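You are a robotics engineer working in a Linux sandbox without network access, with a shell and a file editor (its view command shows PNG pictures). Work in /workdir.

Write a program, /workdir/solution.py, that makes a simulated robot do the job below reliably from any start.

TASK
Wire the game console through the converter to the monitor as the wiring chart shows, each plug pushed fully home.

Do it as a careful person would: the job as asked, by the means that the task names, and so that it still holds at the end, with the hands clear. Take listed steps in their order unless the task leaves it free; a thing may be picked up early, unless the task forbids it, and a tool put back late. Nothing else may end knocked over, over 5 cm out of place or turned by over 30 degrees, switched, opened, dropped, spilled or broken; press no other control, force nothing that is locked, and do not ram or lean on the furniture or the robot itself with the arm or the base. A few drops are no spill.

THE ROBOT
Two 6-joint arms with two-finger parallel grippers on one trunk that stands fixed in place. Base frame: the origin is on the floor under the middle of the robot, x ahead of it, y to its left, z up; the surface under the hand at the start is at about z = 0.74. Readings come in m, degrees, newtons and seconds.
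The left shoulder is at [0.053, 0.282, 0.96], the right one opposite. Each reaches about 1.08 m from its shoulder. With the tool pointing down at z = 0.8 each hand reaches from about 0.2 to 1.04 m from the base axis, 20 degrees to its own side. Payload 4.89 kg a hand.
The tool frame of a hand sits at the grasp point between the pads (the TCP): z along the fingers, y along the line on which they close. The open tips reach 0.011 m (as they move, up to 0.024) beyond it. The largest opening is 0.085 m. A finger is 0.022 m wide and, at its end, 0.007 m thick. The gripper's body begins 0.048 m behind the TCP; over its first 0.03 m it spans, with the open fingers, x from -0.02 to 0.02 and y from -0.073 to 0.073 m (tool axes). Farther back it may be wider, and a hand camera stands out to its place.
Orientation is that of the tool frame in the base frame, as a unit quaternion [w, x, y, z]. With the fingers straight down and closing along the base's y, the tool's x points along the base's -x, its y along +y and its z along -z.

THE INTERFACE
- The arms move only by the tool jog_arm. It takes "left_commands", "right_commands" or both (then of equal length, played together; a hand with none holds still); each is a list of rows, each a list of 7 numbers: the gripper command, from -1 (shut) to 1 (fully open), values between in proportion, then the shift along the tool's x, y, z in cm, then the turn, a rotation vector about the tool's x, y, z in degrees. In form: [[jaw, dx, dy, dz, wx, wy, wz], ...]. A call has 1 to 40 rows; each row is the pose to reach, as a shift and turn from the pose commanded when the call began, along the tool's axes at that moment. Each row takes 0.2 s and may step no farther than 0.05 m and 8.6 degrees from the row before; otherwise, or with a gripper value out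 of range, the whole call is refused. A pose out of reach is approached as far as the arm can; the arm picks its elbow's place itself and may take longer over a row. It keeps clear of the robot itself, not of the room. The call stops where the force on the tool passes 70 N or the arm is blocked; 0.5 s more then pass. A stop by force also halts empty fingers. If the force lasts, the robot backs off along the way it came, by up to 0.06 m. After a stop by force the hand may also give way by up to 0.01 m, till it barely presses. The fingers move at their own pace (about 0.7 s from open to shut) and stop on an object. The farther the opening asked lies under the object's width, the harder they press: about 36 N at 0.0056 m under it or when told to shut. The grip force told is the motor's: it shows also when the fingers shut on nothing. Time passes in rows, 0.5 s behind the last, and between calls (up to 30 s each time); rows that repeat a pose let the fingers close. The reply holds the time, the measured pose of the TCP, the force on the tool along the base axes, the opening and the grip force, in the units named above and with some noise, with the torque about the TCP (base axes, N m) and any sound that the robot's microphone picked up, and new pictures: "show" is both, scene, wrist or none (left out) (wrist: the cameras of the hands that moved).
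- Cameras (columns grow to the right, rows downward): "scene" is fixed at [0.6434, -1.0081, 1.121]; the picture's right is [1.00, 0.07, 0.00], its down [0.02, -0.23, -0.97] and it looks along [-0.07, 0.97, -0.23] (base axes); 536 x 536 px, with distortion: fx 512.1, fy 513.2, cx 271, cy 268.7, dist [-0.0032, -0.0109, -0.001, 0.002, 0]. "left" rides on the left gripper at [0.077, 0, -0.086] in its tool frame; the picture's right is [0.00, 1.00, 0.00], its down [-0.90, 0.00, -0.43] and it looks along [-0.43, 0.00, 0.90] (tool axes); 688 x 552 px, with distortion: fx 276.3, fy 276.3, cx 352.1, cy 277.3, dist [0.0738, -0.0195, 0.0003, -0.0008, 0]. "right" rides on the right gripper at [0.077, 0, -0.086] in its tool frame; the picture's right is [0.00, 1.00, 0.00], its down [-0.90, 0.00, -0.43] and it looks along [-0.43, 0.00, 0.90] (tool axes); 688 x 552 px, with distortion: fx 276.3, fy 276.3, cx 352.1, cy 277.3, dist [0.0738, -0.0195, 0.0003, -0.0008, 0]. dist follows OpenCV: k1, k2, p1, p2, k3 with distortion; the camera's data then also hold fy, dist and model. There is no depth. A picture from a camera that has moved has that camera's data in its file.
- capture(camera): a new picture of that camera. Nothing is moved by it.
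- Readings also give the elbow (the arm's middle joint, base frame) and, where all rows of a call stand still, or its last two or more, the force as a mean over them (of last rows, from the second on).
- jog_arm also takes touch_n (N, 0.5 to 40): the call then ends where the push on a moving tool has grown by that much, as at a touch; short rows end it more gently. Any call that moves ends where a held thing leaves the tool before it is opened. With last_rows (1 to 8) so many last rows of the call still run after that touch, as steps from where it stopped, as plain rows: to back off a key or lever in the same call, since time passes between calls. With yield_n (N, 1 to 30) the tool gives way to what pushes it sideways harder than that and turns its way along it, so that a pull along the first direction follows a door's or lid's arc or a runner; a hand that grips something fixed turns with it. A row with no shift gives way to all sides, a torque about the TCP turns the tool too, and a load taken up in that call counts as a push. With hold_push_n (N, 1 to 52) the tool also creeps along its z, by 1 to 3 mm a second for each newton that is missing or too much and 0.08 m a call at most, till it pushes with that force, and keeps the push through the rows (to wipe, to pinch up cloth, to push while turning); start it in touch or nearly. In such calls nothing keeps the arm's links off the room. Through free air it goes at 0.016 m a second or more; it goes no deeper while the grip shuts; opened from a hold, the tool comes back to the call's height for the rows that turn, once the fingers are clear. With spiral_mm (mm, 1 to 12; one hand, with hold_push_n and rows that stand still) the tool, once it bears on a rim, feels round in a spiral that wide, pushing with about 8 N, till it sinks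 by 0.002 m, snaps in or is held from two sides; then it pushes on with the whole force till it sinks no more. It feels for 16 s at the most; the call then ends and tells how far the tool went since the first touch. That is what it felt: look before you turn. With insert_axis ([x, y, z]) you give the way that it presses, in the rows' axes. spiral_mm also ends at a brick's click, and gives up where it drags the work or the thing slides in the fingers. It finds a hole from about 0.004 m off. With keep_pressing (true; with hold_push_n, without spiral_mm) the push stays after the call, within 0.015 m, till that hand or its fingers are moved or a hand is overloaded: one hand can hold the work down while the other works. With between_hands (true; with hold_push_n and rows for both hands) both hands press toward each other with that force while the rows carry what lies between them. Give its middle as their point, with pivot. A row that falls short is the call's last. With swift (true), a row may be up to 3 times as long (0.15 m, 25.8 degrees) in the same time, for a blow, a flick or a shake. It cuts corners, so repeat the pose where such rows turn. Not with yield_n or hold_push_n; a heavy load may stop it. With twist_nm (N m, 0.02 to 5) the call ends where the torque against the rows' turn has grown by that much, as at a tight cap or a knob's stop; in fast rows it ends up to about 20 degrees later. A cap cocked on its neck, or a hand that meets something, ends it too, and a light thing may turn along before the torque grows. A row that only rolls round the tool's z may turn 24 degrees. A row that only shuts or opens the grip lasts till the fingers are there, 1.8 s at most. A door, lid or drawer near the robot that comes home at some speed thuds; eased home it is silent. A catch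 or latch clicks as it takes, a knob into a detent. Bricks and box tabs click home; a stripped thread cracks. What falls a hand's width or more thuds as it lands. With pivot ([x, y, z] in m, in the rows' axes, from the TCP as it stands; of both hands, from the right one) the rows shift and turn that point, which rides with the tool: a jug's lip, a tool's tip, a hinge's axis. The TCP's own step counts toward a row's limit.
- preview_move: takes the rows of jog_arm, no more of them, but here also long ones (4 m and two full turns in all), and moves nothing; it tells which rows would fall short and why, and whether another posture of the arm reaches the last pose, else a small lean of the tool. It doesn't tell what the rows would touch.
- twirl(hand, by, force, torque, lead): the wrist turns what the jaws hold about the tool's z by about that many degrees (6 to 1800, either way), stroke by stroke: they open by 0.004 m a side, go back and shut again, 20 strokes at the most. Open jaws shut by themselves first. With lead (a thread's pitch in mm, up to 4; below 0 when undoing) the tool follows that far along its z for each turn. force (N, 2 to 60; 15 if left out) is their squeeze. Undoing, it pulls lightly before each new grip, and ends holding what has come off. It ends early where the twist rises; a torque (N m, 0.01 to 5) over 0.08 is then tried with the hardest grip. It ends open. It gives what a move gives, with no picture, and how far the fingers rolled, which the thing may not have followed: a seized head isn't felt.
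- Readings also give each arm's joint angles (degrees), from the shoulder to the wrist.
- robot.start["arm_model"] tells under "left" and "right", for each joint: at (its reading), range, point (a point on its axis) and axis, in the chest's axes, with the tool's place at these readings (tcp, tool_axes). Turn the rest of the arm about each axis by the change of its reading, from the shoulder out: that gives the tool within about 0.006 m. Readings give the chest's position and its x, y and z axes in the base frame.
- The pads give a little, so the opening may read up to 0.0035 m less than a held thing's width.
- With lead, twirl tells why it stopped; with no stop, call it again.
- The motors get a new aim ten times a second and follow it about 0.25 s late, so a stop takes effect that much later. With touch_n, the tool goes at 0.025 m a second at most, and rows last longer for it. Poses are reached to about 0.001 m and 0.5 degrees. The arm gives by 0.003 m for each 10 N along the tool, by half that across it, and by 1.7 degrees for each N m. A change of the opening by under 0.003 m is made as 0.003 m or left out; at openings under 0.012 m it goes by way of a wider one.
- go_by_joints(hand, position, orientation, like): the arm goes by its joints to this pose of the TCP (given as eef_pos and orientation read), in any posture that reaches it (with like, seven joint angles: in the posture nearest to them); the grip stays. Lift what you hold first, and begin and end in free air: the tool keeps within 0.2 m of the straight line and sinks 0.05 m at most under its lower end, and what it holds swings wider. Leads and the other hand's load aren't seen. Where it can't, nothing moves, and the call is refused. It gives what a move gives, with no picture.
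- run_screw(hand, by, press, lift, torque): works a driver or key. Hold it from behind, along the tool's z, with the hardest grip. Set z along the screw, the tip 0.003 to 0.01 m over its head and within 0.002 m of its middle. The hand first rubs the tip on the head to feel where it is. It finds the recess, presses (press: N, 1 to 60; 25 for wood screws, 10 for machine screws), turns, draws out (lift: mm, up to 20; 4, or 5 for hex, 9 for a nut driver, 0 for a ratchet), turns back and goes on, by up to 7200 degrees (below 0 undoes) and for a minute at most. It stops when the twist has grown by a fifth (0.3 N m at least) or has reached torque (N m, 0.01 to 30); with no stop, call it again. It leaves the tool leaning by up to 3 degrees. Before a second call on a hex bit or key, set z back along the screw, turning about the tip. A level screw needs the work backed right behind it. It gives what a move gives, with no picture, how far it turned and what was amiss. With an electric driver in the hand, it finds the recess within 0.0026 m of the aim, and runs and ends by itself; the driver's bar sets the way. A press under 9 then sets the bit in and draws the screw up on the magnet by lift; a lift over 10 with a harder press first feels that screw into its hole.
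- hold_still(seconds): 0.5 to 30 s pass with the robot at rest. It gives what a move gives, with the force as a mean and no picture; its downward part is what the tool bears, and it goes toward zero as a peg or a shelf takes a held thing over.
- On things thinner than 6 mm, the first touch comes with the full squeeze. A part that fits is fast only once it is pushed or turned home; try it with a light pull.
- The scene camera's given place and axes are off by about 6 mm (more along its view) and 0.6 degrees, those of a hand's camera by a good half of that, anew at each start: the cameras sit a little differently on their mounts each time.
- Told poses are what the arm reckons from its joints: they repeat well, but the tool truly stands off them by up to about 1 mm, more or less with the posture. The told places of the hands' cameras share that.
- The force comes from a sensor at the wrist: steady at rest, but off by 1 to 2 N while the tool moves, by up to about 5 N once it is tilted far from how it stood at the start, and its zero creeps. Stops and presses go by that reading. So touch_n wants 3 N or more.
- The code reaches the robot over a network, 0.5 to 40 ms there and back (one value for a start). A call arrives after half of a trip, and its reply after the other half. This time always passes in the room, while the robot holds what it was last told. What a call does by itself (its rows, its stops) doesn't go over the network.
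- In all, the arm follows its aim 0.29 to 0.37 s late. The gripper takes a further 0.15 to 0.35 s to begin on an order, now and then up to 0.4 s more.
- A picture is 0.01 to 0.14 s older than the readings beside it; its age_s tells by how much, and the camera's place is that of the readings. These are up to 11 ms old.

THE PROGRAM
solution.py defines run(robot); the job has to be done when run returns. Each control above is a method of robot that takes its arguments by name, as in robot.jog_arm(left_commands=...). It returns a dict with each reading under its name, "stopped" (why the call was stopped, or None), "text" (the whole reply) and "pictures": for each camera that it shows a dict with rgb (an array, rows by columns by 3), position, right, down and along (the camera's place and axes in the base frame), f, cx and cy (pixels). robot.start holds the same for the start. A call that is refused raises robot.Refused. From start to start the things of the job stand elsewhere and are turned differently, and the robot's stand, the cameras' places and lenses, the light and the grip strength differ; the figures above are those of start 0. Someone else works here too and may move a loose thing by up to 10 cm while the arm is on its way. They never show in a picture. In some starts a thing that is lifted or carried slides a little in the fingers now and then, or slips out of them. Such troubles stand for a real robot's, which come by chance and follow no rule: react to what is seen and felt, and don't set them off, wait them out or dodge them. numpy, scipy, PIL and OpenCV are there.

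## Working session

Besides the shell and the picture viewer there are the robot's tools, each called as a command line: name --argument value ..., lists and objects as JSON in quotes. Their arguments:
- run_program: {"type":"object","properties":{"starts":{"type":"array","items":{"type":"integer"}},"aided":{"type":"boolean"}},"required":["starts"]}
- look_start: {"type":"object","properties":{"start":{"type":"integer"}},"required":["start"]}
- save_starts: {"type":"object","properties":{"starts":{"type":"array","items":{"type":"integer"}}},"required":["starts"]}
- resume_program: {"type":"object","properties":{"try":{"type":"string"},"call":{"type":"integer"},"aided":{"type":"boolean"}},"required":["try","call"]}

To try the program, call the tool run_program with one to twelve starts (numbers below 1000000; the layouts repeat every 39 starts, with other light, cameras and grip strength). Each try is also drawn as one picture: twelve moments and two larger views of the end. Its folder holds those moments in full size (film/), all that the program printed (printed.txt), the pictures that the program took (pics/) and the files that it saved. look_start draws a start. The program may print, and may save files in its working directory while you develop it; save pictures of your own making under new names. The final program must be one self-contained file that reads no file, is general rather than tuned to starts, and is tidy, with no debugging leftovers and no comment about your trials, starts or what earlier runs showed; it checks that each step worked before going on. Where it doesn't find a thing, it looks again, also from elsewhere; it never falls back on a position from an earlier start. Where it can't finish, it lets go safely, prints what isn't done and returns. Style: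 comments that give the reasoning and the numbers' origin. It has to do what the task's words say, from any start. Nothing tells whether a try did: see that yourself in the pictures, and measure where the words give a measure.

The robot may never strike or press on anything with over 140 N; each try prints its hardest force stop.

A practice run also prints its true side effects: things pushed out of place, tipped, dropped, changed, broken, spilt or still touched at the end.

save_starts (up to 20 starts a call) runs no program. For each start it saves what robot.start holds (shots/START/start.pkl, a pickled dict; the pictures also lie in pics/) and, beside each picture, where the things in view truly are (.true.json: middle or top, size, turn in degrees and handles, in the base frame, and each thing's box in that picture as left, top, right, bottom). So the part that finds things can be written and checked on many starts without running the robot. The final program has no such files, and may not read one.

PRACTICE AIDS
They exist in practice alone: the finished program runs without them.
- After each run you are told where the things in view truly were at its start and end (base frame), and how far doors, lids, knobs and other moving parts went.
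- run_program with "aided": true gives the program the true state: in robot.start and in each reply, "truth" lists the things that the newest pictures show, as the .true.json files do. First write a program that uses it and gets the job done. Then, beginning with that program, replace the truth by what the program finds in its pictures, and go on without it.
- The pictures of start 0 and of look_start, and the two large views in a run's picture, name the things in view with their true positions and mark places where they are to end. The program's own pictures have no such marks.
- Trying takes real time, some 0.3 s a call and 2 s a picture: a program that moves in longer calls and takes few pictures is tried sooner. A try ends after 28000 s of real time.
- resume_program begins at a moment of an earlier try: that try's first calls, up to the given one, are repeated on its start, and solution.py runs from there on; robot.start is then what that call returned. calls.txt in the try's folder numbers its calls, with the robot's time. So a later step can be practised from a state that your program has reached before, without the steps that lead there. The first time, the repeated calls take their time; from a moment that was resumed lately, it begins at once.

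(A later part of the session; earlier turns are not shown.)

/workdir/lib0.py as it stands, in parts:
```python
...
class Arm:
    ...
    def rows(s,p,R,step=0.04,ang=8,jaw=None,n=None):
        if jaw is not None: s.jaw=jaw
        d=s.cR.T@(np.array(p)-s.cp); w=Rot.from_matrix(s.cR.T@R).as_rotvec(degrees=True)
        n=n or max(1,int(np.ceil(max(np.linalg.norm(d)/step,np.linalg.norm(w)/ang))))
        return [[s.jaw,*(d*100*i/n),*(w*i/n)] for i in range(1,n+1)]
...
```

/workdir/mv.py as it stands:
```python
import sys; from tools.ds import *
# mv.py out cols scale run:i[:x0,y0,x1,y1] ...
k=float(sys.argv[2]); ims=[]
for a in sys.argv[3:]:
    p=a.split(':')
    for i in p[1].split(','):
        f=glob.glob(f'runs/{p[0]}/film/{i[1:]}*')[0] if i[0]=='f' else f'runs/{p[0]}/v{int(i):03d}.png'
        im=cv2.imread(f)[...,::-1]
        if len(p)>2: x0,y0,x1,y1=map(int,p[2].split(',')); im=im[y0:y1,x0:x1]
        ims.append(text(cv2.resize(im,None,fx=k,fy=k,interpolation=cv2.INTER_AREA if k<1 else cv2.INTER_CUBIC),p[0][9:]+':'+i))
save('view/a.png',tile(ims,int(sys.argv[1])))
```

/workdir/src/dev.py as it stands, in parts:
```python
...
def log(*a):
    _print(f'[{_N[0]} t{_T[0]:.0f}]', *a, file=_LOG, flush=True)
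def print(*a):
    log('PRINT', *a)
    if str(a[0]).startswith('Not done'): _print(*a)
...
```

run_program --starts '[14,20,30,7,22,36,11,34,12,35]'

```text
start 14: the program ran to its end; ended at 834 s after 346 calls; force stops 0; side effects: none; picture: runs/021_start14/film.png
truly, at the start (base frame, m): video lead middle [0.571, 0.33, 0.742]; video lead plug middle [0.553, 0.191, 0.747], turned -174.0 degrees; video lead plug middle [0.617, 0.197, 0.747], turned -174.0 degrees; sound lead middle [0.452, 0.262, 0.739]; sound lead plug middle [0.538, 0.056, 0.746], turned -151.0 degrees; sound lead plug middle [0.576, 0.077, 0.746], turned -151.0 degrees; power lead middle [0.642, -0.103, 0.742]; power lead plug middle [0.633, 0.024, 0.746], turned -6.0 degrees; power lead plug middle [0.676, 0.019, 0.745], turned -6.0 degrees; screen lead middle [0.782, -0.259, 0.742]; screen lead plug middle [0.712, -0.136, 0.745], turned 21.0 degrees; screen lead plug middle [0.753, -0.121, 0.745], turned 21.0 degrees; rig monitor middle [0.896, -0.099, 0.852], turned -109.0 degrees
truly, at the end (base frame, m): video lead middle [0.552, 0.137, 0.752]; video lead plug middle [0.691, 0.074, 0.774], turned -90.0 degrees; video lead plug middle [0.678, 0.185, 0.774], turned -93.0 degrees; sound lead middle [0.588, -0.019, 0.754]; sound lead plug middle [0.769, -0.274, 0.774], turned 78.0 degrees; sound lead plug middle [0.688, 0.248, 0.774], turned 87.0 degrees; power lead middle [0.642, -0.077, 0.756]; power lead plug middle [0.696, 0.018, 0.774], turned -90.0 degrees; power lead plug middle [0.801, -0.109, 0.774], turned -102.0 degrees; screen lead middle [0.612, -0.146, 0.754]; screen lead plug middle [0.696, -0.03, 0.774], turned -90.0 degrees; screen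 lead plug middle [0.778, -0.218, 0.774], turned -102.0 degrees
truly, parts that move: light switch rocker turns from -7 (shut) to 7 (open) degrees: 7 at the start, 7 to 7 on the way, 7 at the end
t 833.9 seated 8

start 20: the program ran to its end; ended at 443 s after 189 calls; force stops 0; side effects: none; picture: runs/021_start20/film.png
truly, at the start (base frame, m): video lead middle [0.475, 0.086, 0.743]; video lead plug middle [0.548, -0.033, 0.747], turned -135.0 degrees; video lead plug middle [0.594, 0.012, 0.747], turned -135.0 degrees; sound lead middle [0.338, 0.031, 0.74]; sound lead plug middle [0.475, -0.145, 0.746], turned -136.0 degrees; sound lead plug middle [0.507, -0.115, 0.746], turned -136.0 degrees; power lead middle [0.673, -0.193, 0.742]; power lead plug middle [0.567, -0.124, 0.746], turned 47.0 degrees; power lead plug middle [0.598, -0.092, 0.745], turned 47.0 degrees; screen lead middle [0.847, -0.165, 0.742]; screen lead plug middle [0.72, -0.102, 0.745], turned 55.0 degrees; screen lead plug middle [0.746, -0.066, 0.745], turned 55.0 degrees; game console middle [0.667, 0.293, 0.774], turned -45.0 degrees; light switch rocker middle [0.837, 0.342, 1.193], turned to 7.0 degrees (shut -7.0, open 7.0); door lever middle [0.573, 0.66, 1.021], turned to -0.0 degrees (shut 0.0, open 40.0)
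truly, at the end (base frame, m): video lead middle [0.52, 0.021, 0.752]; video lead plug middle [0.649, 0.046, 0.774], turned -45.0 degrees; video lead plug middle [0.604, 0.152, 0.774], turned -45.0 degrees; sound lead middle [0.672, -0.073, 0.754]; sound lead plug middle [0.998, -0.088, 0.774], turned -41.0 degrees; sound lead plug middle [0.564, 0.202, 0.774], turned -45.0 degrees; power lead middle [0.738, -0.087, 0.757]; power lead plug middle [0.691, 0.01, 0.774], turned -45.0 degrees; power lead plug middle [0.87, 0.019, 0.774], turned -41.0 degrees; screen lead middle [0.792, -0.151, 0.752]; screen lead plug middle [0.725, -0.024, 0.774], turned -45.0 degrees; screen lead plug middle [0.954, -0.054, 0.774], turned -41.0 degrees; door lever middle [0.573, 0.66, 1.021], turned to -0.0 degrees (shut 0.0, open 40.0); door middle [0.369, 0.864, 0.999], turned to 0.0 degrees (shut 0.0, open 100.0)
truly, parts that move: light switch rocker turns from -7 (shut) to 7 (open) degrees: 7 at the start, 7 to 7 on the way, 7 at the end; door lever turns from 0 (shut) to 40 (open) degrees: -0 at the start, -0 to -0 on the way, -0 at the end; door turns from 0 (shut) to 100 (open) degrees: 0 at the start, 0 to 0 on the way, 0 at the end
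t 442.7 seated 8

start 30: the program ran to its end; ended at 832 s after 335 calls; force stops 2, the hardest at 70 N; side effects: none; picture: runs/021_start30/film.png
truly, at the start (base frame, m): video lead middle [0.45, -0.056, 0.742]; video lead plug middle [0.414, -0.191, 0.747], turned 178.0 degrees; video lead plug middle [0.478, -0.193, 0.747], turned 178.0 degrees; sound lead middle [0.226, -0.311, 0.737]; sound lead plug middle [0.263, -0.529, 0.746], turned -162.0 degrees; sound lead plug middle [0.307, -0.52, 0.746], turned -160.0 degrees; power lead middle [0.442, -0.477, 0.742]; power lead plug middle [0.365, -0.376, 0.746], turned 27.0 degrees; power lead plug middle [0.404, -0.356, 0.745], turned 27.0 degrees; screen lead middle [0.638, -0.663, 0.742]; screen lead plug middle [0.543, -0.557, 0.745], turned 33.0 degrees; screen lead plug middle [0.58, -0.533, 0.745], turned 33.0 degrees; game console middle [0.649, -0.163, 0.774], turned -96.0 degrees; light switch rocker middle [0.834, -0.25, 1.193], turned to 7.0 degrees (shut -7.0, open 7.0); door lever middle [0.872, 0.162, 1.021], turned to -0.0 degrees (shut 0.0, open 40.0); rig monitor middle [0.717, -0.524, 0.852], turned -91.0 degrees
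truly, at the end (base frame, m): video lead middle [0.363, -0.255, 0.754]; video lead plug middle [0.491, -0.326, 0.774], turned -90.0 degrees; video lead plug middle [0.5, -0.205, 0.774], turned -96.0 degrees; sound lead middle [0.19, -0.484, 0.677]; sound lead plug middle [0.379, -0.491, 0.747], turned -93.0 degrees; sound lead plug middle [0.356, -0.501, 0.746], turned -103.0 degrees; power lead middle [0.482, -0.48, 0.761]; power lead plug middle [0.496, -0.382, 0.774], turned -90.0 degrees; power lead plug middle [0.626, -0.498, 0.773], turned -89.0 degrees; screen lead middle [0.461, -0.536, 0.749]; screen lead plug middle [0.495, -0.43, 0.774], turned -89.0 degrees; screen lead plug middle [0.589, -0.504, 0.748], turned -114.0 degrees
truly, parts that move: light switch rocker turns from -7 (shut) to 7 (open) degrees: 7 at the start, 7 to 7 on the way, 7 at the end; door lever turns from 0 (shut) to 40 (open) degrees: -0 at the start, -0 to -0 on the way, -0 at the end
Not done: no plug in monitor SOUND IN, console SOUND OUT, monitor INPUT B
t 832.1 seated 5

start 7: the program ran to its end; ended at 423 s after 182 calls; force stops 0; side effects: none; picture: runs/021_start7/film.png
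truly, at the start (base frame, m): video lead middle [0.543, 0.242, 0.742]; video lead plug middle [0.555, 0.102, 0.747], turned -162.0 degrees; video lead plug middle [0.616, 0.121, 0.747], turned -162.0 degrees; sound lead middle [0.553, -0.047, 0.742]; sound lead plug middle [0.669, -0.238, 0.746], turned -143.0 degrees; sound lead plug middle [0.705, -0.212, 0.746], turned -144.0 degrees; power lead middle [0.683, -0.167, 0.743]; power lead plug middle [0.604, -0.069, 0.746], turned 27.0 degrees; power lead plug middle [0.642, -0.047, 0.745], turned 29.0 degrees; screen lead middle [0.761, -0.131, 0.742]; screen lead plug middle [0.69, -0.008, 0.745], turned 21.0 degrees; screen lead plug middle [0.731, 0.007, 0.745], turned 21.0 degrees; light switch rocker middle [0.908, 0.342, 1.193], turned to 7.0 degrees (shut -7.0, open 7.0); game console middle [0.725, 0.283, 0.774], turned -43.0 degrees; door lever middle [0.644, 0.66, 1.021], turned to -0.0 degrees (shut 0.0, open 40.0)
truly, at the end (base frame, m): video lead middle [0.581, 0.026, 0.751]; video lead plug middle [0.719, 0.046, 0.773], turned -45.0 degrees; video lead plug middle [0.667, 0.14, 0.772], turned -43.0 degrees; sound lead middle [0.708, -0.137, 0.749]; sound lead plug middle [1.006, -0.191, 0.774], turned -39.0 degrees; sound lead plug middle [0.626, 0.189, 0.774], turned -43.0 degrees; power lead middle [0.74, -0.129, 0.755]; power lead plug middle [0.762, 0.01, 0.773], turned -45.0 degrees; power lead plug middle [0.874, -0.087, 0.773], turned -39.0 degrees; screen lead middle [0.798, -0.191, 0.752]; screen lead plug middle [0.796, -0.024, 0.774], turned -45.0 degrees; screen lead plug middle [0.961, -0.158, 0.773], turned -39.0 degrees; door middle [0.44, 0.864, 0.999], turned to 0.0 degrees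 (shut 0.0, open 100.0); door lever middle [0.644, 0.66, 1.021], turned to -0.0 degrees (shut 0.0, open 40.0)
truly, parts that move: light switch rocker turns from -7 (shut) to 7 (open) degrees: 7 at the start, 7 to 7 on the way, 7 at the end; door lever turns from 0 (shut) to 40 (open) degrees: -0 at the start, -0 to -0 on the way, -0 at the end; door turns from 0 (shut) to 100 (open) degrees: 0 at the start, 0 to 0 on the way, 0 at the end
t 422.7 seated 8

start 22: the program ran to its end; ended at 639 s after 277 calls; force stops 0; side effects: none; picture: runs/021_start22/film.png
truly, at the start (base frame, m): video lead middle [0.411, 0.131, 0.743]; video lead plug middle [0.526, 0.051, 0.747], turned -112.0 degrees; video lead plug middle [0.549, 0.11, 0.747], turned -112.0 degrees; sound lead middle [0.434, -0.035, 0.744]; sound lead plug middle [0.593, -0.178, 0.746], turned -145.0 degrees; sound lead plug middle [0.631, -0.143, 0.746], turned -139.0 degrees; power lead middle [0.569, -0.168, 0.742]; power lead plug middle [0.472, -0.087, 0.746], turned 40.0 degrees; power lead plug middle [0.506, -0.059, 0.745], turned 40.0 degrees; screen lead middle [0.728, -0.17, 0.742]; screen lead plug middle [0.653, -0.05, 0.745], turned 23.0 degrees; screen lead plug middle [0.693, -0.033, 0.745], turned 23.0 degrees; light switch rocker middle [0.837, 0.342, 1.193], turned to 7.0 degrees (shut -7.0, open 7.0); game console middle [0.658, 0.269, 0.774], turned -55.0 degrees; rig monitor middle [0.917, -0.079, 0.852], turned -48.0 degrees; door lever middle [0.573, 0.66, 1.021], turned to -0.0 degrees (shut 0.0, open 40.0)
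truly, at the end (base frame, m): video lead middle [0.508, 0.009, 0.754]; video lead plug middle [0.649, 0.046, 0.774], turned -45.0 degrees; video lead plug middle [0.572, 0.141, 0.774], turned -55.0 degrees; sound lead middle [0.673, -0.075, 0.757]; sound lead plug middle [0.541, 0.197, 0.774], turned -55.0 degrees; sound lead plug middle [0.909, -0.199, 0.774], turned -48.0 degrees; power lead middle [0.665, -0.109, 0.757]; power lead plug middle [0.691, 0.01, 0.774], turned -45.0 degrees; power lead plug middle [0.795, -0.076, 0.774], turned -49.0 degrees; screen lead middle [0.712, -0.189, 0.752]; screen lead plug middle [0.725, -0.024, 0.774], turned -45.0 degrees; screen lead plug middle [0.87, -0.159, 0.774], turned -48.0 degrees; door lever middle [0.573, 0.66, 1.021], turned to -0.0 degrees (shut 0.0, open 40.0); door middle [0.369, 0.864, 0.999], turned to 0.0 degrees (shut 0.0, open 100.0)
truly, parts that move: light switch rocker turns from -7 (shut) to 7 (open) degrees: 7 at the start, 7 to 7 on the way, 7 at the end; door lever turns from 0 (shut) to 40 (open) degrees: -0 at the start, -0 to -0 on the way, -0 at the end; door turns from 0 (shut) to 100 (open) degrees: 0 at the start, 0 to 0 on the way, 0 at the end
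t 639.2 seated 8

start 36: the program ran to its end; ended at 401 s after 167 calls; force stops 0; side effects: none; picture: runs/021_start36/film.png
truly, at the start (base frame, m): video lead middle [0.421, -0.071, 0.743]; video lead plug middle [0.543, -0.139, 0.747], turned -106.0 degrees; video lead plug middle [0.561, -0.077, 0.747], turned -106.0 degrees; sound lead middle [0.462, -0.068, 0.745]; sound lead plug middle [0.559, -0.257, 0.746], turned -146.0 degrees; sound lead plug middle [0.595, -0.232, 0.746], turned -146.0 degrees; power lead middle [0.724, -0.259, 0.742]; power lead plug middle [0.634, -0.169, 0.746], turned 35.0 degrees; power lead plug middle [0.67, -0.144, 0.745], turned 35.0 degrees; screen lead middle [0.882, -0.255, 0.742]; screen lead plug middle [0.755, -0.199, 0.745], turned 64.0 degrees; screen lead plug middle [0.774, -0.16, 0.745], turned 64.0 degrees; game console middle [0.645, 0.141, 0.774], turned -43.0 degrees; light switch rocker middle [0.872, 0.236, 1.193], turned to 7.0 degrees (shut -7.0, open 7.0)
truly, at the end (base frame, m): video lead middle [0.541, -0.125, 0.751]; video lead plug middle [0.684, -0.06, 0.772], turned -45.0 degrees; video lead plug middle [0.588, -0.002, 0.774], turned -43.0 degrees; sound lead middle [0.649, -0.256, 0.75]; sound lead plug middle [0.969, -0.3, 0.774], turned -40.0 degrees; sound lead plug middle [0.546, 0.046, 0.774], turned -43.0 degrees; power lead middle [0.728, -0.247, 0.758]; power lead plug middle [0.727, -0.097, 0.774], turned -44.0 degrees; power lead plug middle [0.839, -0.194, 0.774], turned -40.0 degrees; screen lead middle [0.745, -0.277, 0.753]; screen lead plug middle [0.76, -0.13, 0.774], turned -45.0 degrees; screen lead plug middle [0.925, -0.266, 0.774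], turned -40.0 degrees; door lever middle [0.609, 0.554, 1.021], turned to -0.0 degrees (shut 0.0, open 40.0); door middle [0.404, 0.758, 0.999], turned to 0.0 degrees (shut 0.0, open 100.0)
truly, parts that move: light switch rocker turns from -7 (shut) to 7 (open) degrees: 7 at the start, 7 to 7 on the way, 7 at the end; door lever turns from 0 (shut) to 40 (open) degrees: -0 at the start, -0 to -0 on the way, -0 at the end; door turns from 0 (shut) to 100 (open) degrees: 0 at the start, 0 to 0 on the way, 0 at the end
t 400.5 seated 8

start 11: the program ran to its end; ended at 414 s after 173 calls; force stops 0; side effects: none; picture: runs/021_start11/film.png
truly, at the start (base frame, m): video lead middle [0.498, 0.141, 0.742]; video lead plug middle [0.503, 0.001, 0.747], turned -165.0 degrees; video lead plug middle [0.565, 0.018, 0.747], turned -165.0 degrees; sound lead middle [0.552, -0.161, 0.742]; sound lead plug middle [0.684, -0.343, 0.746], turned -144.0 degrees; sound lead plug middle [0.726, -0.302, 0.746], turned -135.0 degrees; power lead middle [0.676, -0.333, 0.743]; power lead plug middle [0.611, -0.225, 0.746], turned 20.0 degrees; power lead plug middle [0.65, -0.209, 0.745], turned 22.0 degrees; screen lead middle [0.8, -0.293, 0.742]; screen lead plug middle [0.709, -0.185, 0.745], turned 31.0 degrees; screen lead plug middle [0.746, -0.162, 0.745], turned 31.0 degrees; game console middle [0.7, 0.163, 0.774], turned -57.0 degrees; light switch rocker middle [0.872, 0.236, 1.193], turned to 7.0 degrees (shut -7.0, open 7.0); door lever middle [0.609, 0.554, 1.021], turned to -0.0 degrees (shut 0.0, open 40.0)
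truly, at the end (base frame, m): video lead middle [0.539, -0.087, 0.751]; video lead plug middle [0.684, -0.06, 0.773], turned -45.0 degrees; video lead plug middle [0.61, 0.038, 0.774], turned -57.0 degrees; sound lead middle [0.646, -0.21, 0.754]; sound lead plug middle [0.957, -0.298, 0.774], turned -48.0 degrees; sound lead plug middle [0.581, 0.095, 0.774], turned -57.0 degrees; power lead middle [0.709, -0.227, 0.757]; power lead plug middle [0.727, -0.096, 0.774], turned -45.0 degrees; power lead plug middle [0.843, -0.174, 0.774], turned -48.0 degrees; screen lead middle [0.75, -0.289, 0.753]; screen lead plug middle [0.761, -0.131, 0.774], turned -45.0 degrees; screen lead plug middle [0.918, -0.258, 0.774], turned -48.0 degrees; door middle [0.404, 0.758, 0.999], turned to 0.0 degrees (shut 0.0, open 100.0); door lever middle [0.609, 0.554, 1.021], turned to -0.0 degrees (shut 0.0, open 40.0)
truly, parts that move: light switch rocker turns from -7 (shut) to 7 (open) degrees: 7 at the start, 7 to 7 on the way, 7 at the end; door lever turns from 0 (shut) to 40 (open) degrees: -0 at the start, -0 to -0 on the way, -0 at the end; door turns from 0 (shut) to 100 (open) degrees: 0 at the start, 0 to 0 on the way, 0 at the end
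t 413.8 seated 8

start 34: the program ran to its end; ended at 497 s after 225 calls; force stops 0; side effects: none; picture: runs/021_start34/film.png
truly, at the start (base frame, m): video lead middle [0.408, -0.073, 0.742]; video lead plug middle [0.41, -0.213, 0.747], turned -166.0 degrees; video lead plug middle [0.472, -0.198, 0.747], turned -166.0 degrees; sound lead middle [0.262, -0.119, 0.74]; sound lead plug middle [0.253, -0.342, 0.746], turned -177.0 degrees; sound lead plug middle [0.298, -0.34, 0.746], turned -177.0 degrees; power lead middle [0.473, -0.452, 0.742]; power lead plug middle [0.416, -0.348, 0.746], turned 9.0 degrees; power lead plug middle [0.454, -0.321, 0.745], turned 19.0 degrees; screen lead middle [0.462, -0.562, 0.743]; screen lead plug middle [0.412, -0.425, 0.745], turned 12.0 degrees; screen lead plug middle [0.461, -0.424, 0.745], turned 13.0 degrees; rig monitor middle [0.607, -0.611, 0.852], turned -92.0 degrees; game console middle [0.635, -0.16, 0.774], turned -90.0 degrees; light switch rocker middle [0.834, -0.25, 1.193], turned to 7.0 degrees (shut -7.0, open 7.0)
truly, at the end (base frame, m): video lead middle [0.357, -0.263, 0.754]; video lead plug middle [0.491, -0.326, 0.773], turned -90.0 degrees; video lead plug middle [0.491, -0.216, 0.773], turned -90.0 degrees; sound lead middle [0.262, -0.119, 0.74]; sound lead plug middle [0.254, -0.342, 0.746], turned -177.0 degrees; sound lead plug middle [0.298, -0.34, 0.746], turned -177.0 degrees; power lead middle [0.465, -0.448, 0.76]; power lead plug middle [0.496, -0.382, 0.774], turned -90.0 degrees; power lead plug middle [0.521, -0.523, 0.774], turned -93.0 degrees; screen lead middle [0.376, -0.537, 0.753]; screen lead plug middle [0.496, -0.43, 0.774],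 turned -90.0 degrees; screen lead plug middle [0.516, -0.635, 0.773], turned -93.0 degrees
truly, parts that move: light switch rocker turns from -7 (shut) to 7 (open) degrees: 7 at the start, 7 to 7 on the way, 7 at the end
Not done: no plug in monitor SOUND IN, console SOUND OUT
t 496.5 seated 6

start 12: the program ran to its end; ended at 1008 s after 452 calls; force stops 0; side effects: none; picture: runs/021_start12/film.png
truly, at the start (base frame, m): video lead middle [0.413, 0.009, 0.743]; video lead plug middle [0.538, -0.054, 0.747], turned -104.0 degrees; video lead plug middle [0.553, 0.008, 0.747], turned -104.0 degrees; sound lead middle [0.409, -0.168, 0.73]; sound lead plug middle [0.585, -0.304, 0.746], turned -110.0 degrees; sound lead plug middle [0.607, -0.266, 0.746], turned -113.0 degrees; power lead middle [0.681, -0.196, 0.742]; power lead plug middle [0.561, -0.157, 0.746], turned 62.0 degrees; power lead plug middle [0.582, -0.118, 0.745], turned 62.0 degrees; screen lead middle [0.783, -0.171, 0.742]; screen lead plug middle [0.655, -0.109, 0.745], turned 55.0 degrees; screen lead plug middle [0.681, -0.073, 0.745], turned 55.0 degrees; game console middle [0.625, 0.197, 0.774], turned -43.0 degrees; light switch rocker middle [0.837, 0.271, 1.193], turned to 7.0 degrees (shut -7.0, open 7.0); door lever middle [0.573, 0.589, 1.021], turned to -0.0 degrees (shut 0.0, open 40.0)
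truly, at the end (base frame, m): video lead middle [0.469, -0.059, 0.748]; video lead plug middle [0.581, -0.041, 0.747], turned -101.0 degrees; video lead plug middle [0.568, 0.054, 0.774], turned -43.0 degrees; sound lead middle [0.598, -0.205, 0.752]; sound lead plug middle [0.91, -0.274, 0.774], turned -43.0 degrees; sound lead plug middle [0.526, 0.103, 0.774], turned -43.0 degrees; power lead middle [0.669, -0.204, 0.757]; power lead plug middle [0.691, -0.061, 0.774], turned -45.0 degrees; power lead plug middle [0.79, -0.157, 0.774], turned -45.0 degrees; screen lead middle [0.725, -0.255, 0.754]; screen lead plug middle [0.869, -0.236, 0.774], turned -45.0 degrees; screen lead plug middle [0.705, -0.118, 0.751], turned 29.0 degrees; door lever middle [0.573, 0.589, 1.021], turned to -0.0 degrees (shut 0.0, open 40.0); door middle [0.369, 0.793, 0.999], turned to 0.0 degrees (shut 0.0, open 100.0)
truly, parts that move: light switch rocker turns from -7 (shut) to 7 (open) degrees: 7 at the start, 7 to 7 on the way, 7 at the end; door lever turns from 0 (shut) to 40 (open) degrees: -0 at the start, -0 to -0 on the way, -0 at the end; door turns from 0 (shut) to 100 (open) degrees: 0 at the start, 0 to 0 on the way, 0 at the end
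Not done: no plug in converter VIDEO IN, converter SCREEN OUT
t 1007.9 seated 6

start 35: the program ran to its end; ended at 364 s after 154 calls; force stops 0; side effects: none; picture: runs/021_start35/film.png
truly, at the start (base frame, m): video lead middle [0.402, 0.078, 0.743]; video lead plug middle [0.523, 0.007, 0.747], turned -107.0 degrees; video lead plug middle [0.542, 0.068, 0.747], turned -107.0 degrees; sound lead middle [0.515, -0.06, 0.744]; sound lead plug middle [0.61, -0.255, 0.746], turned -149.0 degrees; sound lead plug middle [0.648, -0.232, 0.746], turned -149.0 degrees; power lead middle [0.652, -0.171, 0.742]; power lead plug middle [0.561, -0.083, 0.746], turned 36.0 degrees; power lead plug middle [0.596, -0.058, 0.745], turned 36.0 degrees; screen lead middle [0.876, -0.175, 0.742]; screen lead plug middle [0.751, -0.125, 0.745], turned 72.0 degrees; screen lead plug middle [0.765, -0.083, 0.745], turned 72.0 degrees; game console middle [0.639, 0.279, 0.774], turned -40.0 degrees; light switch rocker middle [0.837, 0.342, 1.193], turned to 7.0 degrees (shut -7.0, open 7.0); door lever middle [0.573, 0.66, 1.021], turned to -0.0 degrees (shut 0.0, open 40.0)
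truly, at the end (base frame, m): video lead middle [0.517, 0.003, 0.754]; video lead plug middle [0.649, 0.046, 0.774], turned -45.0 degrees; video lead plug middle [0.59, 0.132, 0.774], turned -40.0 degrees; sound lead middle [0.669, -0.036, 0.749]; sound lead plug middle [0.923, -0.199, 0.774], turned -51.0 degrees; sound lead plug middle [0.545, 0.179, 0.774], turned -40.0 degrees; power lead middle [0.676, -0.12, 0.756]; power lead plug middle [0.691, 0.01, 0.774], turned -45.0 degrees; power lead plug middle [0.815, -0.071, 0.774], turned -51.0 degrees; screen lead middle [0.803, -0.135, 0.755]; screen lead plug middle [0.725, -0.025, 0.774], turned -45.0 degrees; screen lead plug middle [0.886, -0.157, 0.774], turned -51.0 degrees; door lever middle [0.573, 0.66, 1.021], turned to -0.0 degrees (shut 0.0, open 40.0); door middle [0.369, 0.864, 0.999], turned to 0.0 degrees (shut 0.0, open 100.0)
truly, parts that move: light switch rocker turns from -7 (shut) to 7 (open) degrees: 7 at the start, 7 to 7 on the way, 7 at the end; door lever turns from 0 (shut) to 40 (open) degrees: -0 at the start, -0 to -0 on the way, -0 at the end; door turns from 0 (shut) to 100 (open) degrees: 0 at the start, 0 to 0 on the way, 0 at the end
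t 364.1 seated 8
```

```bash
cd /workdir && ./sm 021_start{14,20,7,22,36,11,35,12,34,30}
```

```text
14: SHORT@15! [15 an arm did not get out of way] SHORT@23! [23 an arm did not get out of way] |33 moni.SOUND v7 nosnap jabF jabF [58 plug did not go home] |58 moni.SOUND v9 v10 c86 FETCH v11 |84 cons.SOUND v13 v14 |101 cons.VIDEO v16 c147 FETCH v17 |125 conv.VIDEO v19 c241 FETCH v20 |149 moni.INPUT v22 FETCH v23 v24 v25 v26 v27 c42 FETCH v28 v29 c31 FETCH v30 [201 plug slipped in fingers] |201 moni.5VOUT v32 FETCH v33 v34 FETCH v35 FETCH v36 [244 plug slipped in fingers] |244 moni.5VOUT v38 c20 FETCH v39 c226 FETCH v40 |277 conv.5VIN v42 |292 conv.SCREE v45 |309 moni.INPUT v47 v48 FETCH v49 checkT
20: |11 moni.SOUND v3 |26 cons.VIDEO v5 |41 conv.VIDEO v7 c136 FETCH v8 |67 cons.SOUND v10 c74 FETCH v11 |91 moni.INPUT v13 FETCH v14 |115 moni.5VOUT v16 c165 FETCH v17 |139 conv.5VIN v19 c80 FETCH v20 |163 conv.SCREE v22 checkT
7: |7 moni.SOUND v3 |22 cons.VIDEO v5 c28 FETCH v6 c20 FETCH v7 c13 FETCH v8 c17 |63 cons.SOUND v10 |78 conv.VIDEO v12 |93 moni.INPUT v14 FETCH v15 |117 moni.5VOUT v17 |132 conv.SCREE v19 FETCH v20 |156 conv.5VIN v22 checkT
22: |5 moni.SOUND v2 c153 FETCH v3 c110 FETCH v4 |38 cons.SOUND v6 v7 c47 FETCH v8 |64 conv.VIDEO v10 c542 FETCH v11 [103 plug did not find socket] |103 conv.VIDEO v13 [133 plug did not find socket] |133 conv.VIDEO v15 |150 cons.VIDEO v17 |165 moni.INPUT v19 |180 moni.5VOUT v21 c107 FETCH v22 |204 conv.SCREE v24 v25 v26 v27 [213 its plug is not in sight] |213 conv.5VIN v28 |228 conv.SCREE v37 c636 FETCH v38 checkT
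36: |5 moni.SOUND v2 |20 cons.SOUND v4 v5 |37 cons.VIDEO v7 |52 conv.VIDEO v9 |67 moni.INPUT v11 nofetch [69 hand cannot get at its plug] |69 moni.INPUT v12 nofetch [71 hand cannot get at its plug] |71 moni.INPUT v13 nofetch [73 hand cannot get at its plug] |73 moni.5VOUT v14 |88 conv.5VIN v16 |103 conv.SCREE v18 |118 moni.INPUT v20 v21 FETCH v22 nosnap 156SEE( converter VIDEO IN 1.59)  checkF checkT
11: |5 moni.SOUND v2 [18 plug slipped in fingers] |18 moni.SOUND v4 v5 c38 FETCH v6 |44 conv.VIDEO v8 |59 cons.VIDEO v10 v11 |76 cons.SOUND v13 |91 moni.INPUT v15 |106 moni.5VOUT v17 c107 FETCH v18 |130 conv.SCREE v20 v21 |147 conv.5VIN v23 checkT
35: |5 moni.SOUND v2 |20 cons.SOUND v4 c135 FETCH v5 |44 cons.VIDEO v7 c442 FETCH v8 |68 conv.VIDEO v10 |83 moni.INPUT v12 |98 conv.SCREE v14 |113 moni.5VOUT v16 |128 conv.5VIN v18 checkT
12: |5 moni.SOUND v2 |20 cons.SOUND v4 v5 |36 cons.VIDEO v7 |51 conv.VIDEO v9 [81 plug did not find socket] |81 conv.VIDEO v11 v12 [113 plug did not find socket] |113 conv.VIDEO v14 [143 plug did not find socket] |143 moni.INPUT v16 nofetch [145 hand cannot get at its plug] |145 moni.5VOUT v17 |160 moni.INPUT v19 nofetch [162 hand cannot get at its plug] |162 moni.INPUT v20 nofetch [164 hand cannot get at its plug] |164 conv.SCREE v21 |179 conv.5VIN v23 |194 conv.VIDEO v25 [224 plug did not find socket] |224 conv.VIDEO v27 [254 plug did not find socket] |254 conv.VIDEO v29 [284 plug did not find socket] |284 moni.INPUT v31 FETCH pop@287! v32 c158 FETCH v33 [315 plug slipped in fingers] checkF |321 conv.SCREE v38 nosnap jabF jabF [347 plug did not go home] |347 conv.SCREE v40 nosnap jabF jabF [371 plug did not go home] |371 moni.INPUT v42 |386 conv.SCREE v44 nosnap jabF jabF [410 plug did not go home] |410 conv.SCREE v46 nosnap jabF jabF [434 plug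 did not go home] |434 conv.SCREE v48 [447 plug slipped in fingers] |447 None. [452 no plug in converter VIDEO IN, converter SCREEN OUT]
34: |7 moni.SOUND SHORT@8! [8 hand did not arrive] |8 moni.SOUND v3 FETCH SHORT@11! [11 an arm did not get out of way] |11 moni.SOUND SHORT@12! [12 hand did not arrive] |12 cons.VIDEO v4 FETCH v5 |36 cons.SOUND SHORT@38! [38 hand did not arrive] |38 cons.SOUND SHORT@39! [39 hand did not arrive] |39 cons.SOUND SHORT@40! [40 hand did not arrive] |40 conv.VIDEO v7 v8 FETCH v9 |67 moni.INPUT v11 FETCH v12 c204 FETCH [81 fingers did not get down round lead] |81 moni.5VOUT v13 c160 FETCH v14 c153 FETCH v15 c130 FETCH v16 [119 plug slipped in fingers] |119 moni.INPUT v17 c193 FETCH v18 v19 c300 FETCH v20 c237 FETCH v21 |163 conv.SCREE v23 v24 |180 moni.5VOUT v26 |195 conv.5VIN v28 |210 moni.SOUND v30 FETCH SHORT@213! [213 an arm did not get out of way] |213 moni.SOUND v31 FETCH SHORT@216! [216 an arm did not get out of way] |216 moni.SOUND SHORT@217! [217 hand did not arrive] |217 cons.SOUND SHORT@218! [218 an arm did not get out of way] |218 cons.SOUND SHORT@219! [219 an arm did not get out of way] |219 cons.SOUND SHORT@220! [220 an arm did not get out of way] |220 None. [225 no plug in monitor SOUND IN, console SOUND OUT]
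30: |11 moni.SOUND v3 FETCH v4 v5 c44 FETCH v6 v7 [46 plug slipped in fingers] |46 moni.SOUND v9 [59 plug slipped in fingers] |59 moni.SOUND v11 [72 plug slipped in fingers] |72 cons.SOUND v13 c19 FETCH v14 c39 FETCH [86 fingers did not get down round lead] |86 cons.SOUND SHORT@95! [95 hand did not arrive] |95 cons.VIDEO v19 c24 FETCH v20 |119 cons.SOUND SHORT@128! [128 hand did not arrive] |128 conv.VIDEO v26 FETCH v27 |152 moni.INPUT v29 [165 plug slipped in fingers] |165 moni.INPUT v31 [178 plug slipped in fingers] |178 moni.INPUT v33 [191 plug slipped in fingers] |191 conv.SCREE v35 |206 moni.5VOUT v37 [216 plug slipped in fingers] |216 conv.5VIN v38 passed@222! passed@223! |234 moni.5VOUT v40 |249 moni.SOUND SHORT@258! [258 hand did not arrive] |258 moni.SOUND SHORT@267! [267 hand did not arrive] |267 moni.SOUND SHORT@276! [276 hand did not arrive] |276 cons.SOUND SHORT@285! [285 hand did not arrive] |285 cons.SOUND SHORT@294! [294 hand did not arrive] |294 cons.SOUND SHORT@303! [303 hand did not arrive] |303 moni.INPUT SHORT@312! [312 hand did not arrive] |312 moni.INPUT SHORT@321! [321 hand did not arrive] |321 moni.INPUT SHORT@330! [330 hand did not arrive] |330 None. SHORT@335! [335 no plug in monitor SOUND IN, console SOUND OUT, monitor INPUT B]
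```

```bash
cd /workdir && ./lg 021_start12 52 66 140 | grep -v "VIEW\|note_plugs"; python mv.py 4 0.55 021_start12:9,10,13,15 021_start22:11,12,14,16
```

```text
[52] r 11 P[575,-64,831.0] h-13.8 l0.1 F [-0,0,0.5] w 43.6 
[53] clutter <video [556,-58.7] h-14 s0.94> 0
[53] approach -> (<video [556,-58.7] h-14 s0.94> H(video l0 [-15,0,19.0]) False)
[54] r 5 P[541,-55,782.5] h-13.7 l0.1 F [-0,0,0.1] w 43.6 
[55] r 5 T7 P[541,-55,766.8] h-13.7 l0.1 F [-0,0,0.9] w 43.6 
[56] r 1 P[541,-55,766.8] h-13.9 l0.1 F [-0,0,0.4] w 34.1 
[57] r 10 T25 P[542,-55,766.8] h-13.9 l0.1 F [0,0,1.8] w 34.1 TOUCH
[57] pick -> (<video [556,-58.7] h-14 s0.94> H(video l0 [-15,0,19.3]))
[58] r 3 T7 P[542,-55,824.5] h-13.9 l0.1 F [-0,0,-0.4] w 34.1 
[59] r 12 T7 P[631,-41,837.8] h44.8 l11.7 F [-0,0,-0.1] w 34.1 
[60] offset -> (0.67 0.43 -0.10)
[60] refit <converter [697,-47.1] h45.0 s0.95 v1.00> -> True <converter [697,-46.9] h44.6 s0.94 v0.43>
[60] aim_at -> P[651,-21,793.6] h44.6 l0.0
[61] r 4 P[642,-31,793.1] h44.7 l-0.2 F [-0,0,0.1] w 34.1 
[62] r 9 P[648,-25,793.5] h44.6 l-0.7 F [-10,0,2.0] w 34.1 
[63] r 4 P[644,-29,793.0] h44.7 l-0.1 F [0,0,-0.1] w 34.1 
[64] r 9 P[648,-25,793.7] h44.6 l-0.9 F [-10,0,-1.6] w 34.1 
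[65] r 4 P[644,-28,795.1] h44.7 l-0.2 F [0,0,-0.1] w 34.1 
[66] r 10 P[648,-24,793.3] h44.7 l-0.4 F [-10,2,5.5] w 34.1 
```

View /workdir/view/a.png

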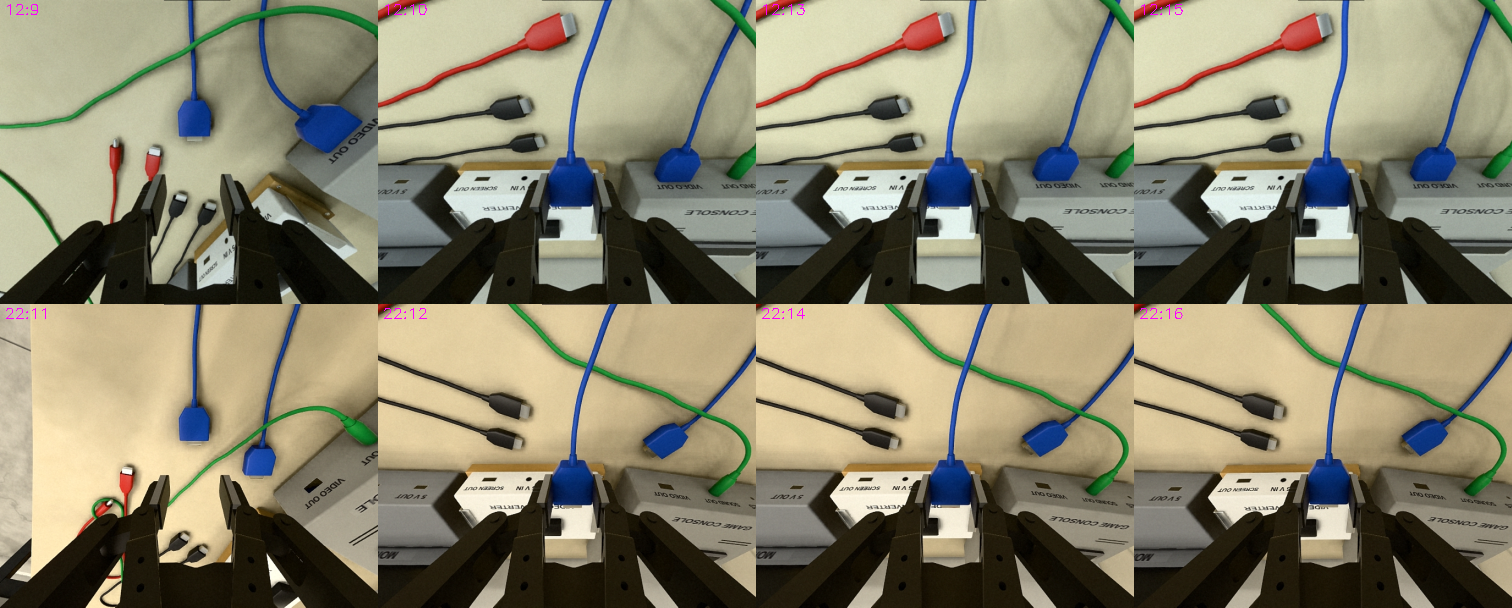

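```bash
cd /workdir && cat > tools/t26.py <<'E'
import re,glob,sys,numpy as np
TIP={'video':6.5,'sound':13.7,'round':9,'flat':8.5,'screen':8.3}; rows={}
for f in sorted(glob.glob(sys.argv[1]+'/log.txt')):
    L=[l for l in open(f)]; s=f.split('start')[1].split('/')[0]
    for i,l in enumerate(L):
        if 'pick  ->' in l: kind=re.search(r'<(\w+)',l).group(1)
        if 'aim_at  ->' in l:
            m=re.search(r'P\[(.*?)\] h(\S+)',l); home=np.array(eval(m.group(1))); h=np.radians(float(m.group(2))); d=np.array([np.cos(h),np.sin(h),0])
            J=[]
            for x in L[i+1:i+40]:
                if 'jog' in x: J.append(x)
                elif 'enter' not in x: end=x; break
            def val(x):
                m=re.search(r'P\[(.*?)\].* F \[(.*?)\]',x); return (np.array(eval(m.group(1)))-home)@d, -eval(m.group(2))[0]
            if len(J)<3: continue
            a,F=val(J[1]); b,G=val(J[-1])
            rows.setdefault(kind,[]).append(f"{s}:{a+TIP[kind]:.1f}/{F:.0f}"+('' if len(J)==3 else f'x{len(J)//2}')+('' if 'push  -> True' in end else '!'))
for k,r in rows.items(): print(k,' '.join(r))
E
python tools/t26.py 'runs/021*'
```

```text
sound 11:3.9/3 11:3.7/2 12:3.3/4 12:2.5/4 14:3.2/3! 14:3.7/4 14:3.2/2 20:3.7/4 20:3.4/2 22:3.4/4 22:2.9/2 35:3.5/4 35:3.3/5 36:2.7/3 36:3.4/4 7:3.2/7 7:3.0/2
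video 11:1.9/7 11:2.0/8 12:1.2/9 12:1.3/11x10! 12:1.8/10x10! 12:1.5/11x10! 12:1.8/10x10! 12:1.3/12x10! 12:2.0/11x10! 14:1.3/8 14:1.5/8 20:2.0/8 20:1.7/9x2 22:1.3/10x10! 22:1.8/11x10! 22:1.8/10x2 22:2.5/8 30:1.9/8 30:1.7/6 34:2.2/6 34:1.8/8 35:2.5/8 35:1.8/8 36:2.4/8 36:1.6/8 7:1.6/9 7:1.2/9
screen 11:2.8/4 11:3.1/5 12:2.1/8 12:1.5/10x2! 12:2.1/7! 12:2.9/6 12:2.7/5! 12:2.1/9! 14:2.4/6 14:2.7/6 20:2.6/6 20:2.6/6 22:2.9/7 22:2.4/6 30:2.4/6 34:2.6/8 34:2.6/6 35:2.5/8 35:2.8/7 36:2.4/7 36:2.4/5 7:2.8/8 7:2.6/7
flat 11:2.3/5 12:2.6/6 14:1.9/6 20:2.4/6 22:2.8/6 30:3.2/5 34:2.3/7 35:2.4/5 36:1.9/7 7:2.0/7
round 11:2.9/5 12:2.6/5 14:2.7/6 20:2.7/6 22:2.4/6 30:2.4/6 34:2.4/6 35:2.3/6 36:2.6/6 7:2.7/6
```

```bash
cd /workdir && grep -E "^\[(6[2-9]|7[0-4]) .*jog" runs/021_start12/log.txt | awk 'NR%2==1' | sed -E 's/.*(P\[.*)w.*/\1/'; ./lg 021_start12 143 145 200 | grep -v VIEW; ./lg 021_start12 284 345 130 | grep -v "VIEW\|note_plugs\|refit\|approach"; python mv.py 5 0.45 021_start12:16,31,32,33,34,36,38,39,40,41
```

```text
P[648.3, -25.4, 793.5] h44.6 l-0.7 F [-10.6, 0.2, 2.0] 
P[648.4, -25.4, 793.7] h44.6 l-0.9 F [-10.4, 0.1, -1.6] 
P[648.8, -24.6, 793.3] h44.7 l-0.4 F [-10.1, 2.2, 5.5] 
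P[647.6, -25.1, 793.5] h44.6 l-0.4 F [-11.2, -1.3, 1.3] 
P[648.6, -27.7, 793.0] h44.3 l-0.6 F [-14.4, 1.1, 0.6] 
P[647.2, -26.7, 797.1] h44.9 l-0.7 F [-18.1, 1.2, 2.9] 
P[647.0, -26.4, 790.3] h44.8 l-0.6 F [-14.8, 0.6, 3.0] 
[143] r 4 P[579,-41,826.7] h-12.1 l0.1 F [-0,0,-0.4] w 43.6 
[143] lay_down -> None
[143] PRINT converter VIDEO IN: the plug did not find the socket
[143] next_port -> monitor INPUT B
[144] r 24 P[654,-53,832.4] h144.0 l-0.0 F [0,-0,0.6] w 30.8 
[145] note_plugs -> (<screen [668,-64.0] h145 s0.95> <round power [547,-151.0] h153 s0.91> <flat power [569,-111.6] h153 s0.90> <screen [644,-100.1] h144 s0.90>)
[145] clutter <screen [668,-64.0] h145 s0.95> 0
[145] plan_fetch -> None
[145] PRINT monitor INPUT B: the hand cannot get at its plug
[145] next_port -> monitor 5 V OUT
[284] r 4 P[580,-40,826.1] h-11.8 l0.0 F [-0,0,-0.3] w 43.6 
[284] lay_down -> None
[284] PRINT converter VIDEO IN: the plug did not find the socket
[284] next_port -> monitor INPUT B
[285] r 22 P[689,-85,832.5] h125.2 l-0.0 F [0,0,0.1] w 30.8 
[286] clutter <screen [673,-63.9] h127 s0.57> 0
[286] plan_fetch -> (right P[700,-103,766.3] h97.0 l30.0 17.00 [20,-66,0.0] <screen [717,-123.0] h97 s0.57>)
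[287] r 10 P[700,-104,783.6] h97.1 l29.9 F [-0,1,5.6] w 27.6 {'heard': 'pop'} 
[288] r 5 T7 P[700,-103,767.0] h97.1 l30.1 F [0,2,3.9] w 26.8 
[289] r 1 P[700,-104,766.5] h97.1 l30.1 F [-0,1,2.4] w 2.9 
[290] r 9 T7 P[721,-171,776.0] h97.1 l30.1 F [1,1,0.4] w 2.9 
[291] r 4 T6 P[721,-170,766.6] h97.1 l30.1 F [1,2,2.2] w 2.9 
[292] r 1 P[721,-170,766.5] h97.1 l30.1 F [0,1,0.7] w 26.8 
[293] r 4 P[721,-173,826.2] h97.1 l30.1 F [1,1,0.2] w 26.8 
[294] r 7 P[718,-128,832.3] h97.2 l0.1 F [0,0,0.0] w 30.8 
[295] clutter <screen [713,-120.1] h102 s0.94> 158
[295] plan_fetch -> (right P[722,-161,764.0] h102.0 l0.0 6.50 [-20,-0,0.0] <screen [693,-120.8] h102 s0.94>)
[296] r 5 P[721,-161,779.8] h102.0 l0.1 F [0,-0,0.5] w 16.8 
[297] r 5 T7 P[722,-161,764.5] h102.0 l0.1 F [1,0,2.2] w 16.8 
[298] r 1 P[721,-161,764.4] h102.0 l-0.0 F [0,1,2.8] w 7.2 
[299] r 4 T7 P[702,-162,773.5] h102.0 l0.1 F [0,-0,0.0] w 7.2 
[300] r 4 T6 P[702,-162,764.5] h102.0 l-0.0 F [0,0,0.9] w 7.2 
[301] r 1 P[702,-162,764.5] h102.0 l-0.0 F [0,0,0.8] w 16.8 
[302] r 4 P[702,-165,823.9] h102.0 l-0.0 F [0,-0,-0.6] w 16.8 
[303] r 5 P[689,-100,832.8] h102.0 l-0.0 F [0,0,-0.2] w 30.8 
[304] clutter <screen [693,-120.2] h105 s0.95> 0
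[305] r 5 P[697,-134,783.1] h104.7 l0.0 F [0,0,0.0] w 30.8 
[306] r 5 T7 P[697,-134,767.5] h104.7 l0.0 F [0,0,0.9] w 30.8 
[307] r 1 P[697,-134,767.6] h105.1 l-0.0 F [0,-0,1.1] w 20.8 
[308] r 10 T25 P[697,-134,767.5] h105.1 l-0.0 F [0,0,3.4] w 20.8 TOUCH
[308] pick -> (<screen [693,-120.2] h105 s0.95> H(screen l0 [-15,0,22.0]))
[309] r 3 T7 P[697,-134,824.4] h105.1 l-0.0 F [0,0,-1.2] w 20.8 
[310] r 11 T7 P[846,-259,840.1] h44.9 l12.0 F [-0,2,-0.5] w 20.8 
[311] offset -> (0.50 4.29 -0.15)
[312] r 12 T10 P[697,-134,792.4] h105.1 l0.1 F [1,0,-0.1] w 20.8 
[313] r 8 T6 P[696,-134,767.6] h105.1 l0.1 F [1,-0,0.7] w 20.8 
[314] r 1 P[696,-134,767.6] h105.1 l0.1 F [1,0,0.7] w 30.8 
[315] r 4 P[697,-137,827.2] h105.1 l0.1 F [1,0,-0.6] w 30.8 
[315] lay_down -> None
[315] PRINT monitor INPUT B: the plug slipped in the fingers
[316] r 10 P[503,66,870.5] h46.8 l9.8 F [0,0,-0.1] w 85.2 
[317] offset -> (0.93 0.53 -0.07)
[317] offset -> (0.88 -0.12 -0.00)
[318] r 6 P[658,-85,869.6] h44.4 l10.0 F [0,1,0.0] w 85.2 
[319] offset -> (0.87 -0.55 -0.47)
[319] offset -> (0.23 -8.80 -2.03)
[320] r 7 P[820,-245,869.9] h44.8 l10.1 F [-0,1,0.0] w 85.2 
[321] offset -> (0.89 0.41 -0.10)
[321] offset -> (0.92 0.51 0.01)
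[321] check -> False
[321] next_port -> converter SCREEN OUT
[322] r 11 P[688,-100,832.6] h104.7 l-0.0 F [0,0,0.2] w 31.2 
[323] clutter <screen [692,-120.7] h100 s0.94> 0
[324] r 5 P[694,-135,783.4] h100.0 l-0.1 F [1,-0,0.4] w 31.2 
[325] r 5 T7 P[695,-135,767.0] h100.0 l-0.1 F [0,0,0.5] w 31.2 
[326] r 1 P[695,-135,767.0] h100.0 l-0.1 F [0,0,0.3] w 21.2 
[327] r 10 T25 P[695,-135,766.9] h100.1 l0.3 F [0,-0,1.7] w 20.8 TOUCH
[327] pick -> (<screen [692,-120.7] h100 s0.94> H(screen l0 [-15,-0,21.5]))
[328] r 3 T7 P[695,-135,824.0] h100.2 l-0.2 F [0,0,-0.5] w 20.8 
[329] r 10 T7 P[703,-117,840.8] h44.9 l12.3 F [-0,0,-0.9] w 21.2 
[330] offset -> (0.54 1.36 -0.75)
[330] aim_at -> P[725,-95,795.8] h45.4 l0.0
[331] r 4 P[714,-105,795.4] h45.0 l-0.0 F [0,0,0.2] w 21.2 
[332] r 9 P[720,-100,795.4] h45.4 l-0.7 F [-10,1,2.2] w 21.2 
[333] r 4 P[716,-103,795.4] h45.5 l-0.2 F [0,1,-0.4] w 21.2 
[334] r 9 P[721,-99,798.2] h45.5 l-0.3 F [-4,0,3.2] w 21.2 
[334] enter -> P[725,-95,797.6] h45.4 l0.0
[335] r 9 T25 P[721,-98,797.9] h45.3 l0.1 F [-2,-0,0.7] w 20.8 TOUCH
[335] push -> False
[336] r 2 P[721,-99,797.5] h45.2 l0.8 F [-1,0,2.2] w 20.8 
[337] r 2 P[722,-97,798.1] h45.2 l-1.4 F [-40,2,9.3] w 20.8 
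[337] jab -> False
[338] r 2 P[722,-98,797.6] h45.0 l0.6 F [-6,-0,2.6] w 20.8 
[339] r 2 P[722,-98,797.5] h45.0 l0.9 F [-6,0,7.6] w 20.8 
[340] r 2 P[724,-96,796.9] h45.2 l-1.2 F [-41,2,12.1] w 20.8 
[340] jab -> False
[341] r 2 P[723,-96,796.3] h45.2 l0.7 F [-6,-0,4.5] w 20.8 
[342] r 9 P[704,-115,793.9] h45.2 l0.8 F [0,0,0.2] w 20.8 
[343] r 2 T10 P[704,-115,824.8] h45.2 l0.8 F [0,0,-1.2] w 20.8 
[344] r 12 T10 P[695,-135,791.9] h99.9 l0.3 F [0,0,0.8] w 20.8 
[345] r 8 T6 P[695,-134,766.8] h99.9 l0.3 F [1,0,0.1] w 20.8 
```

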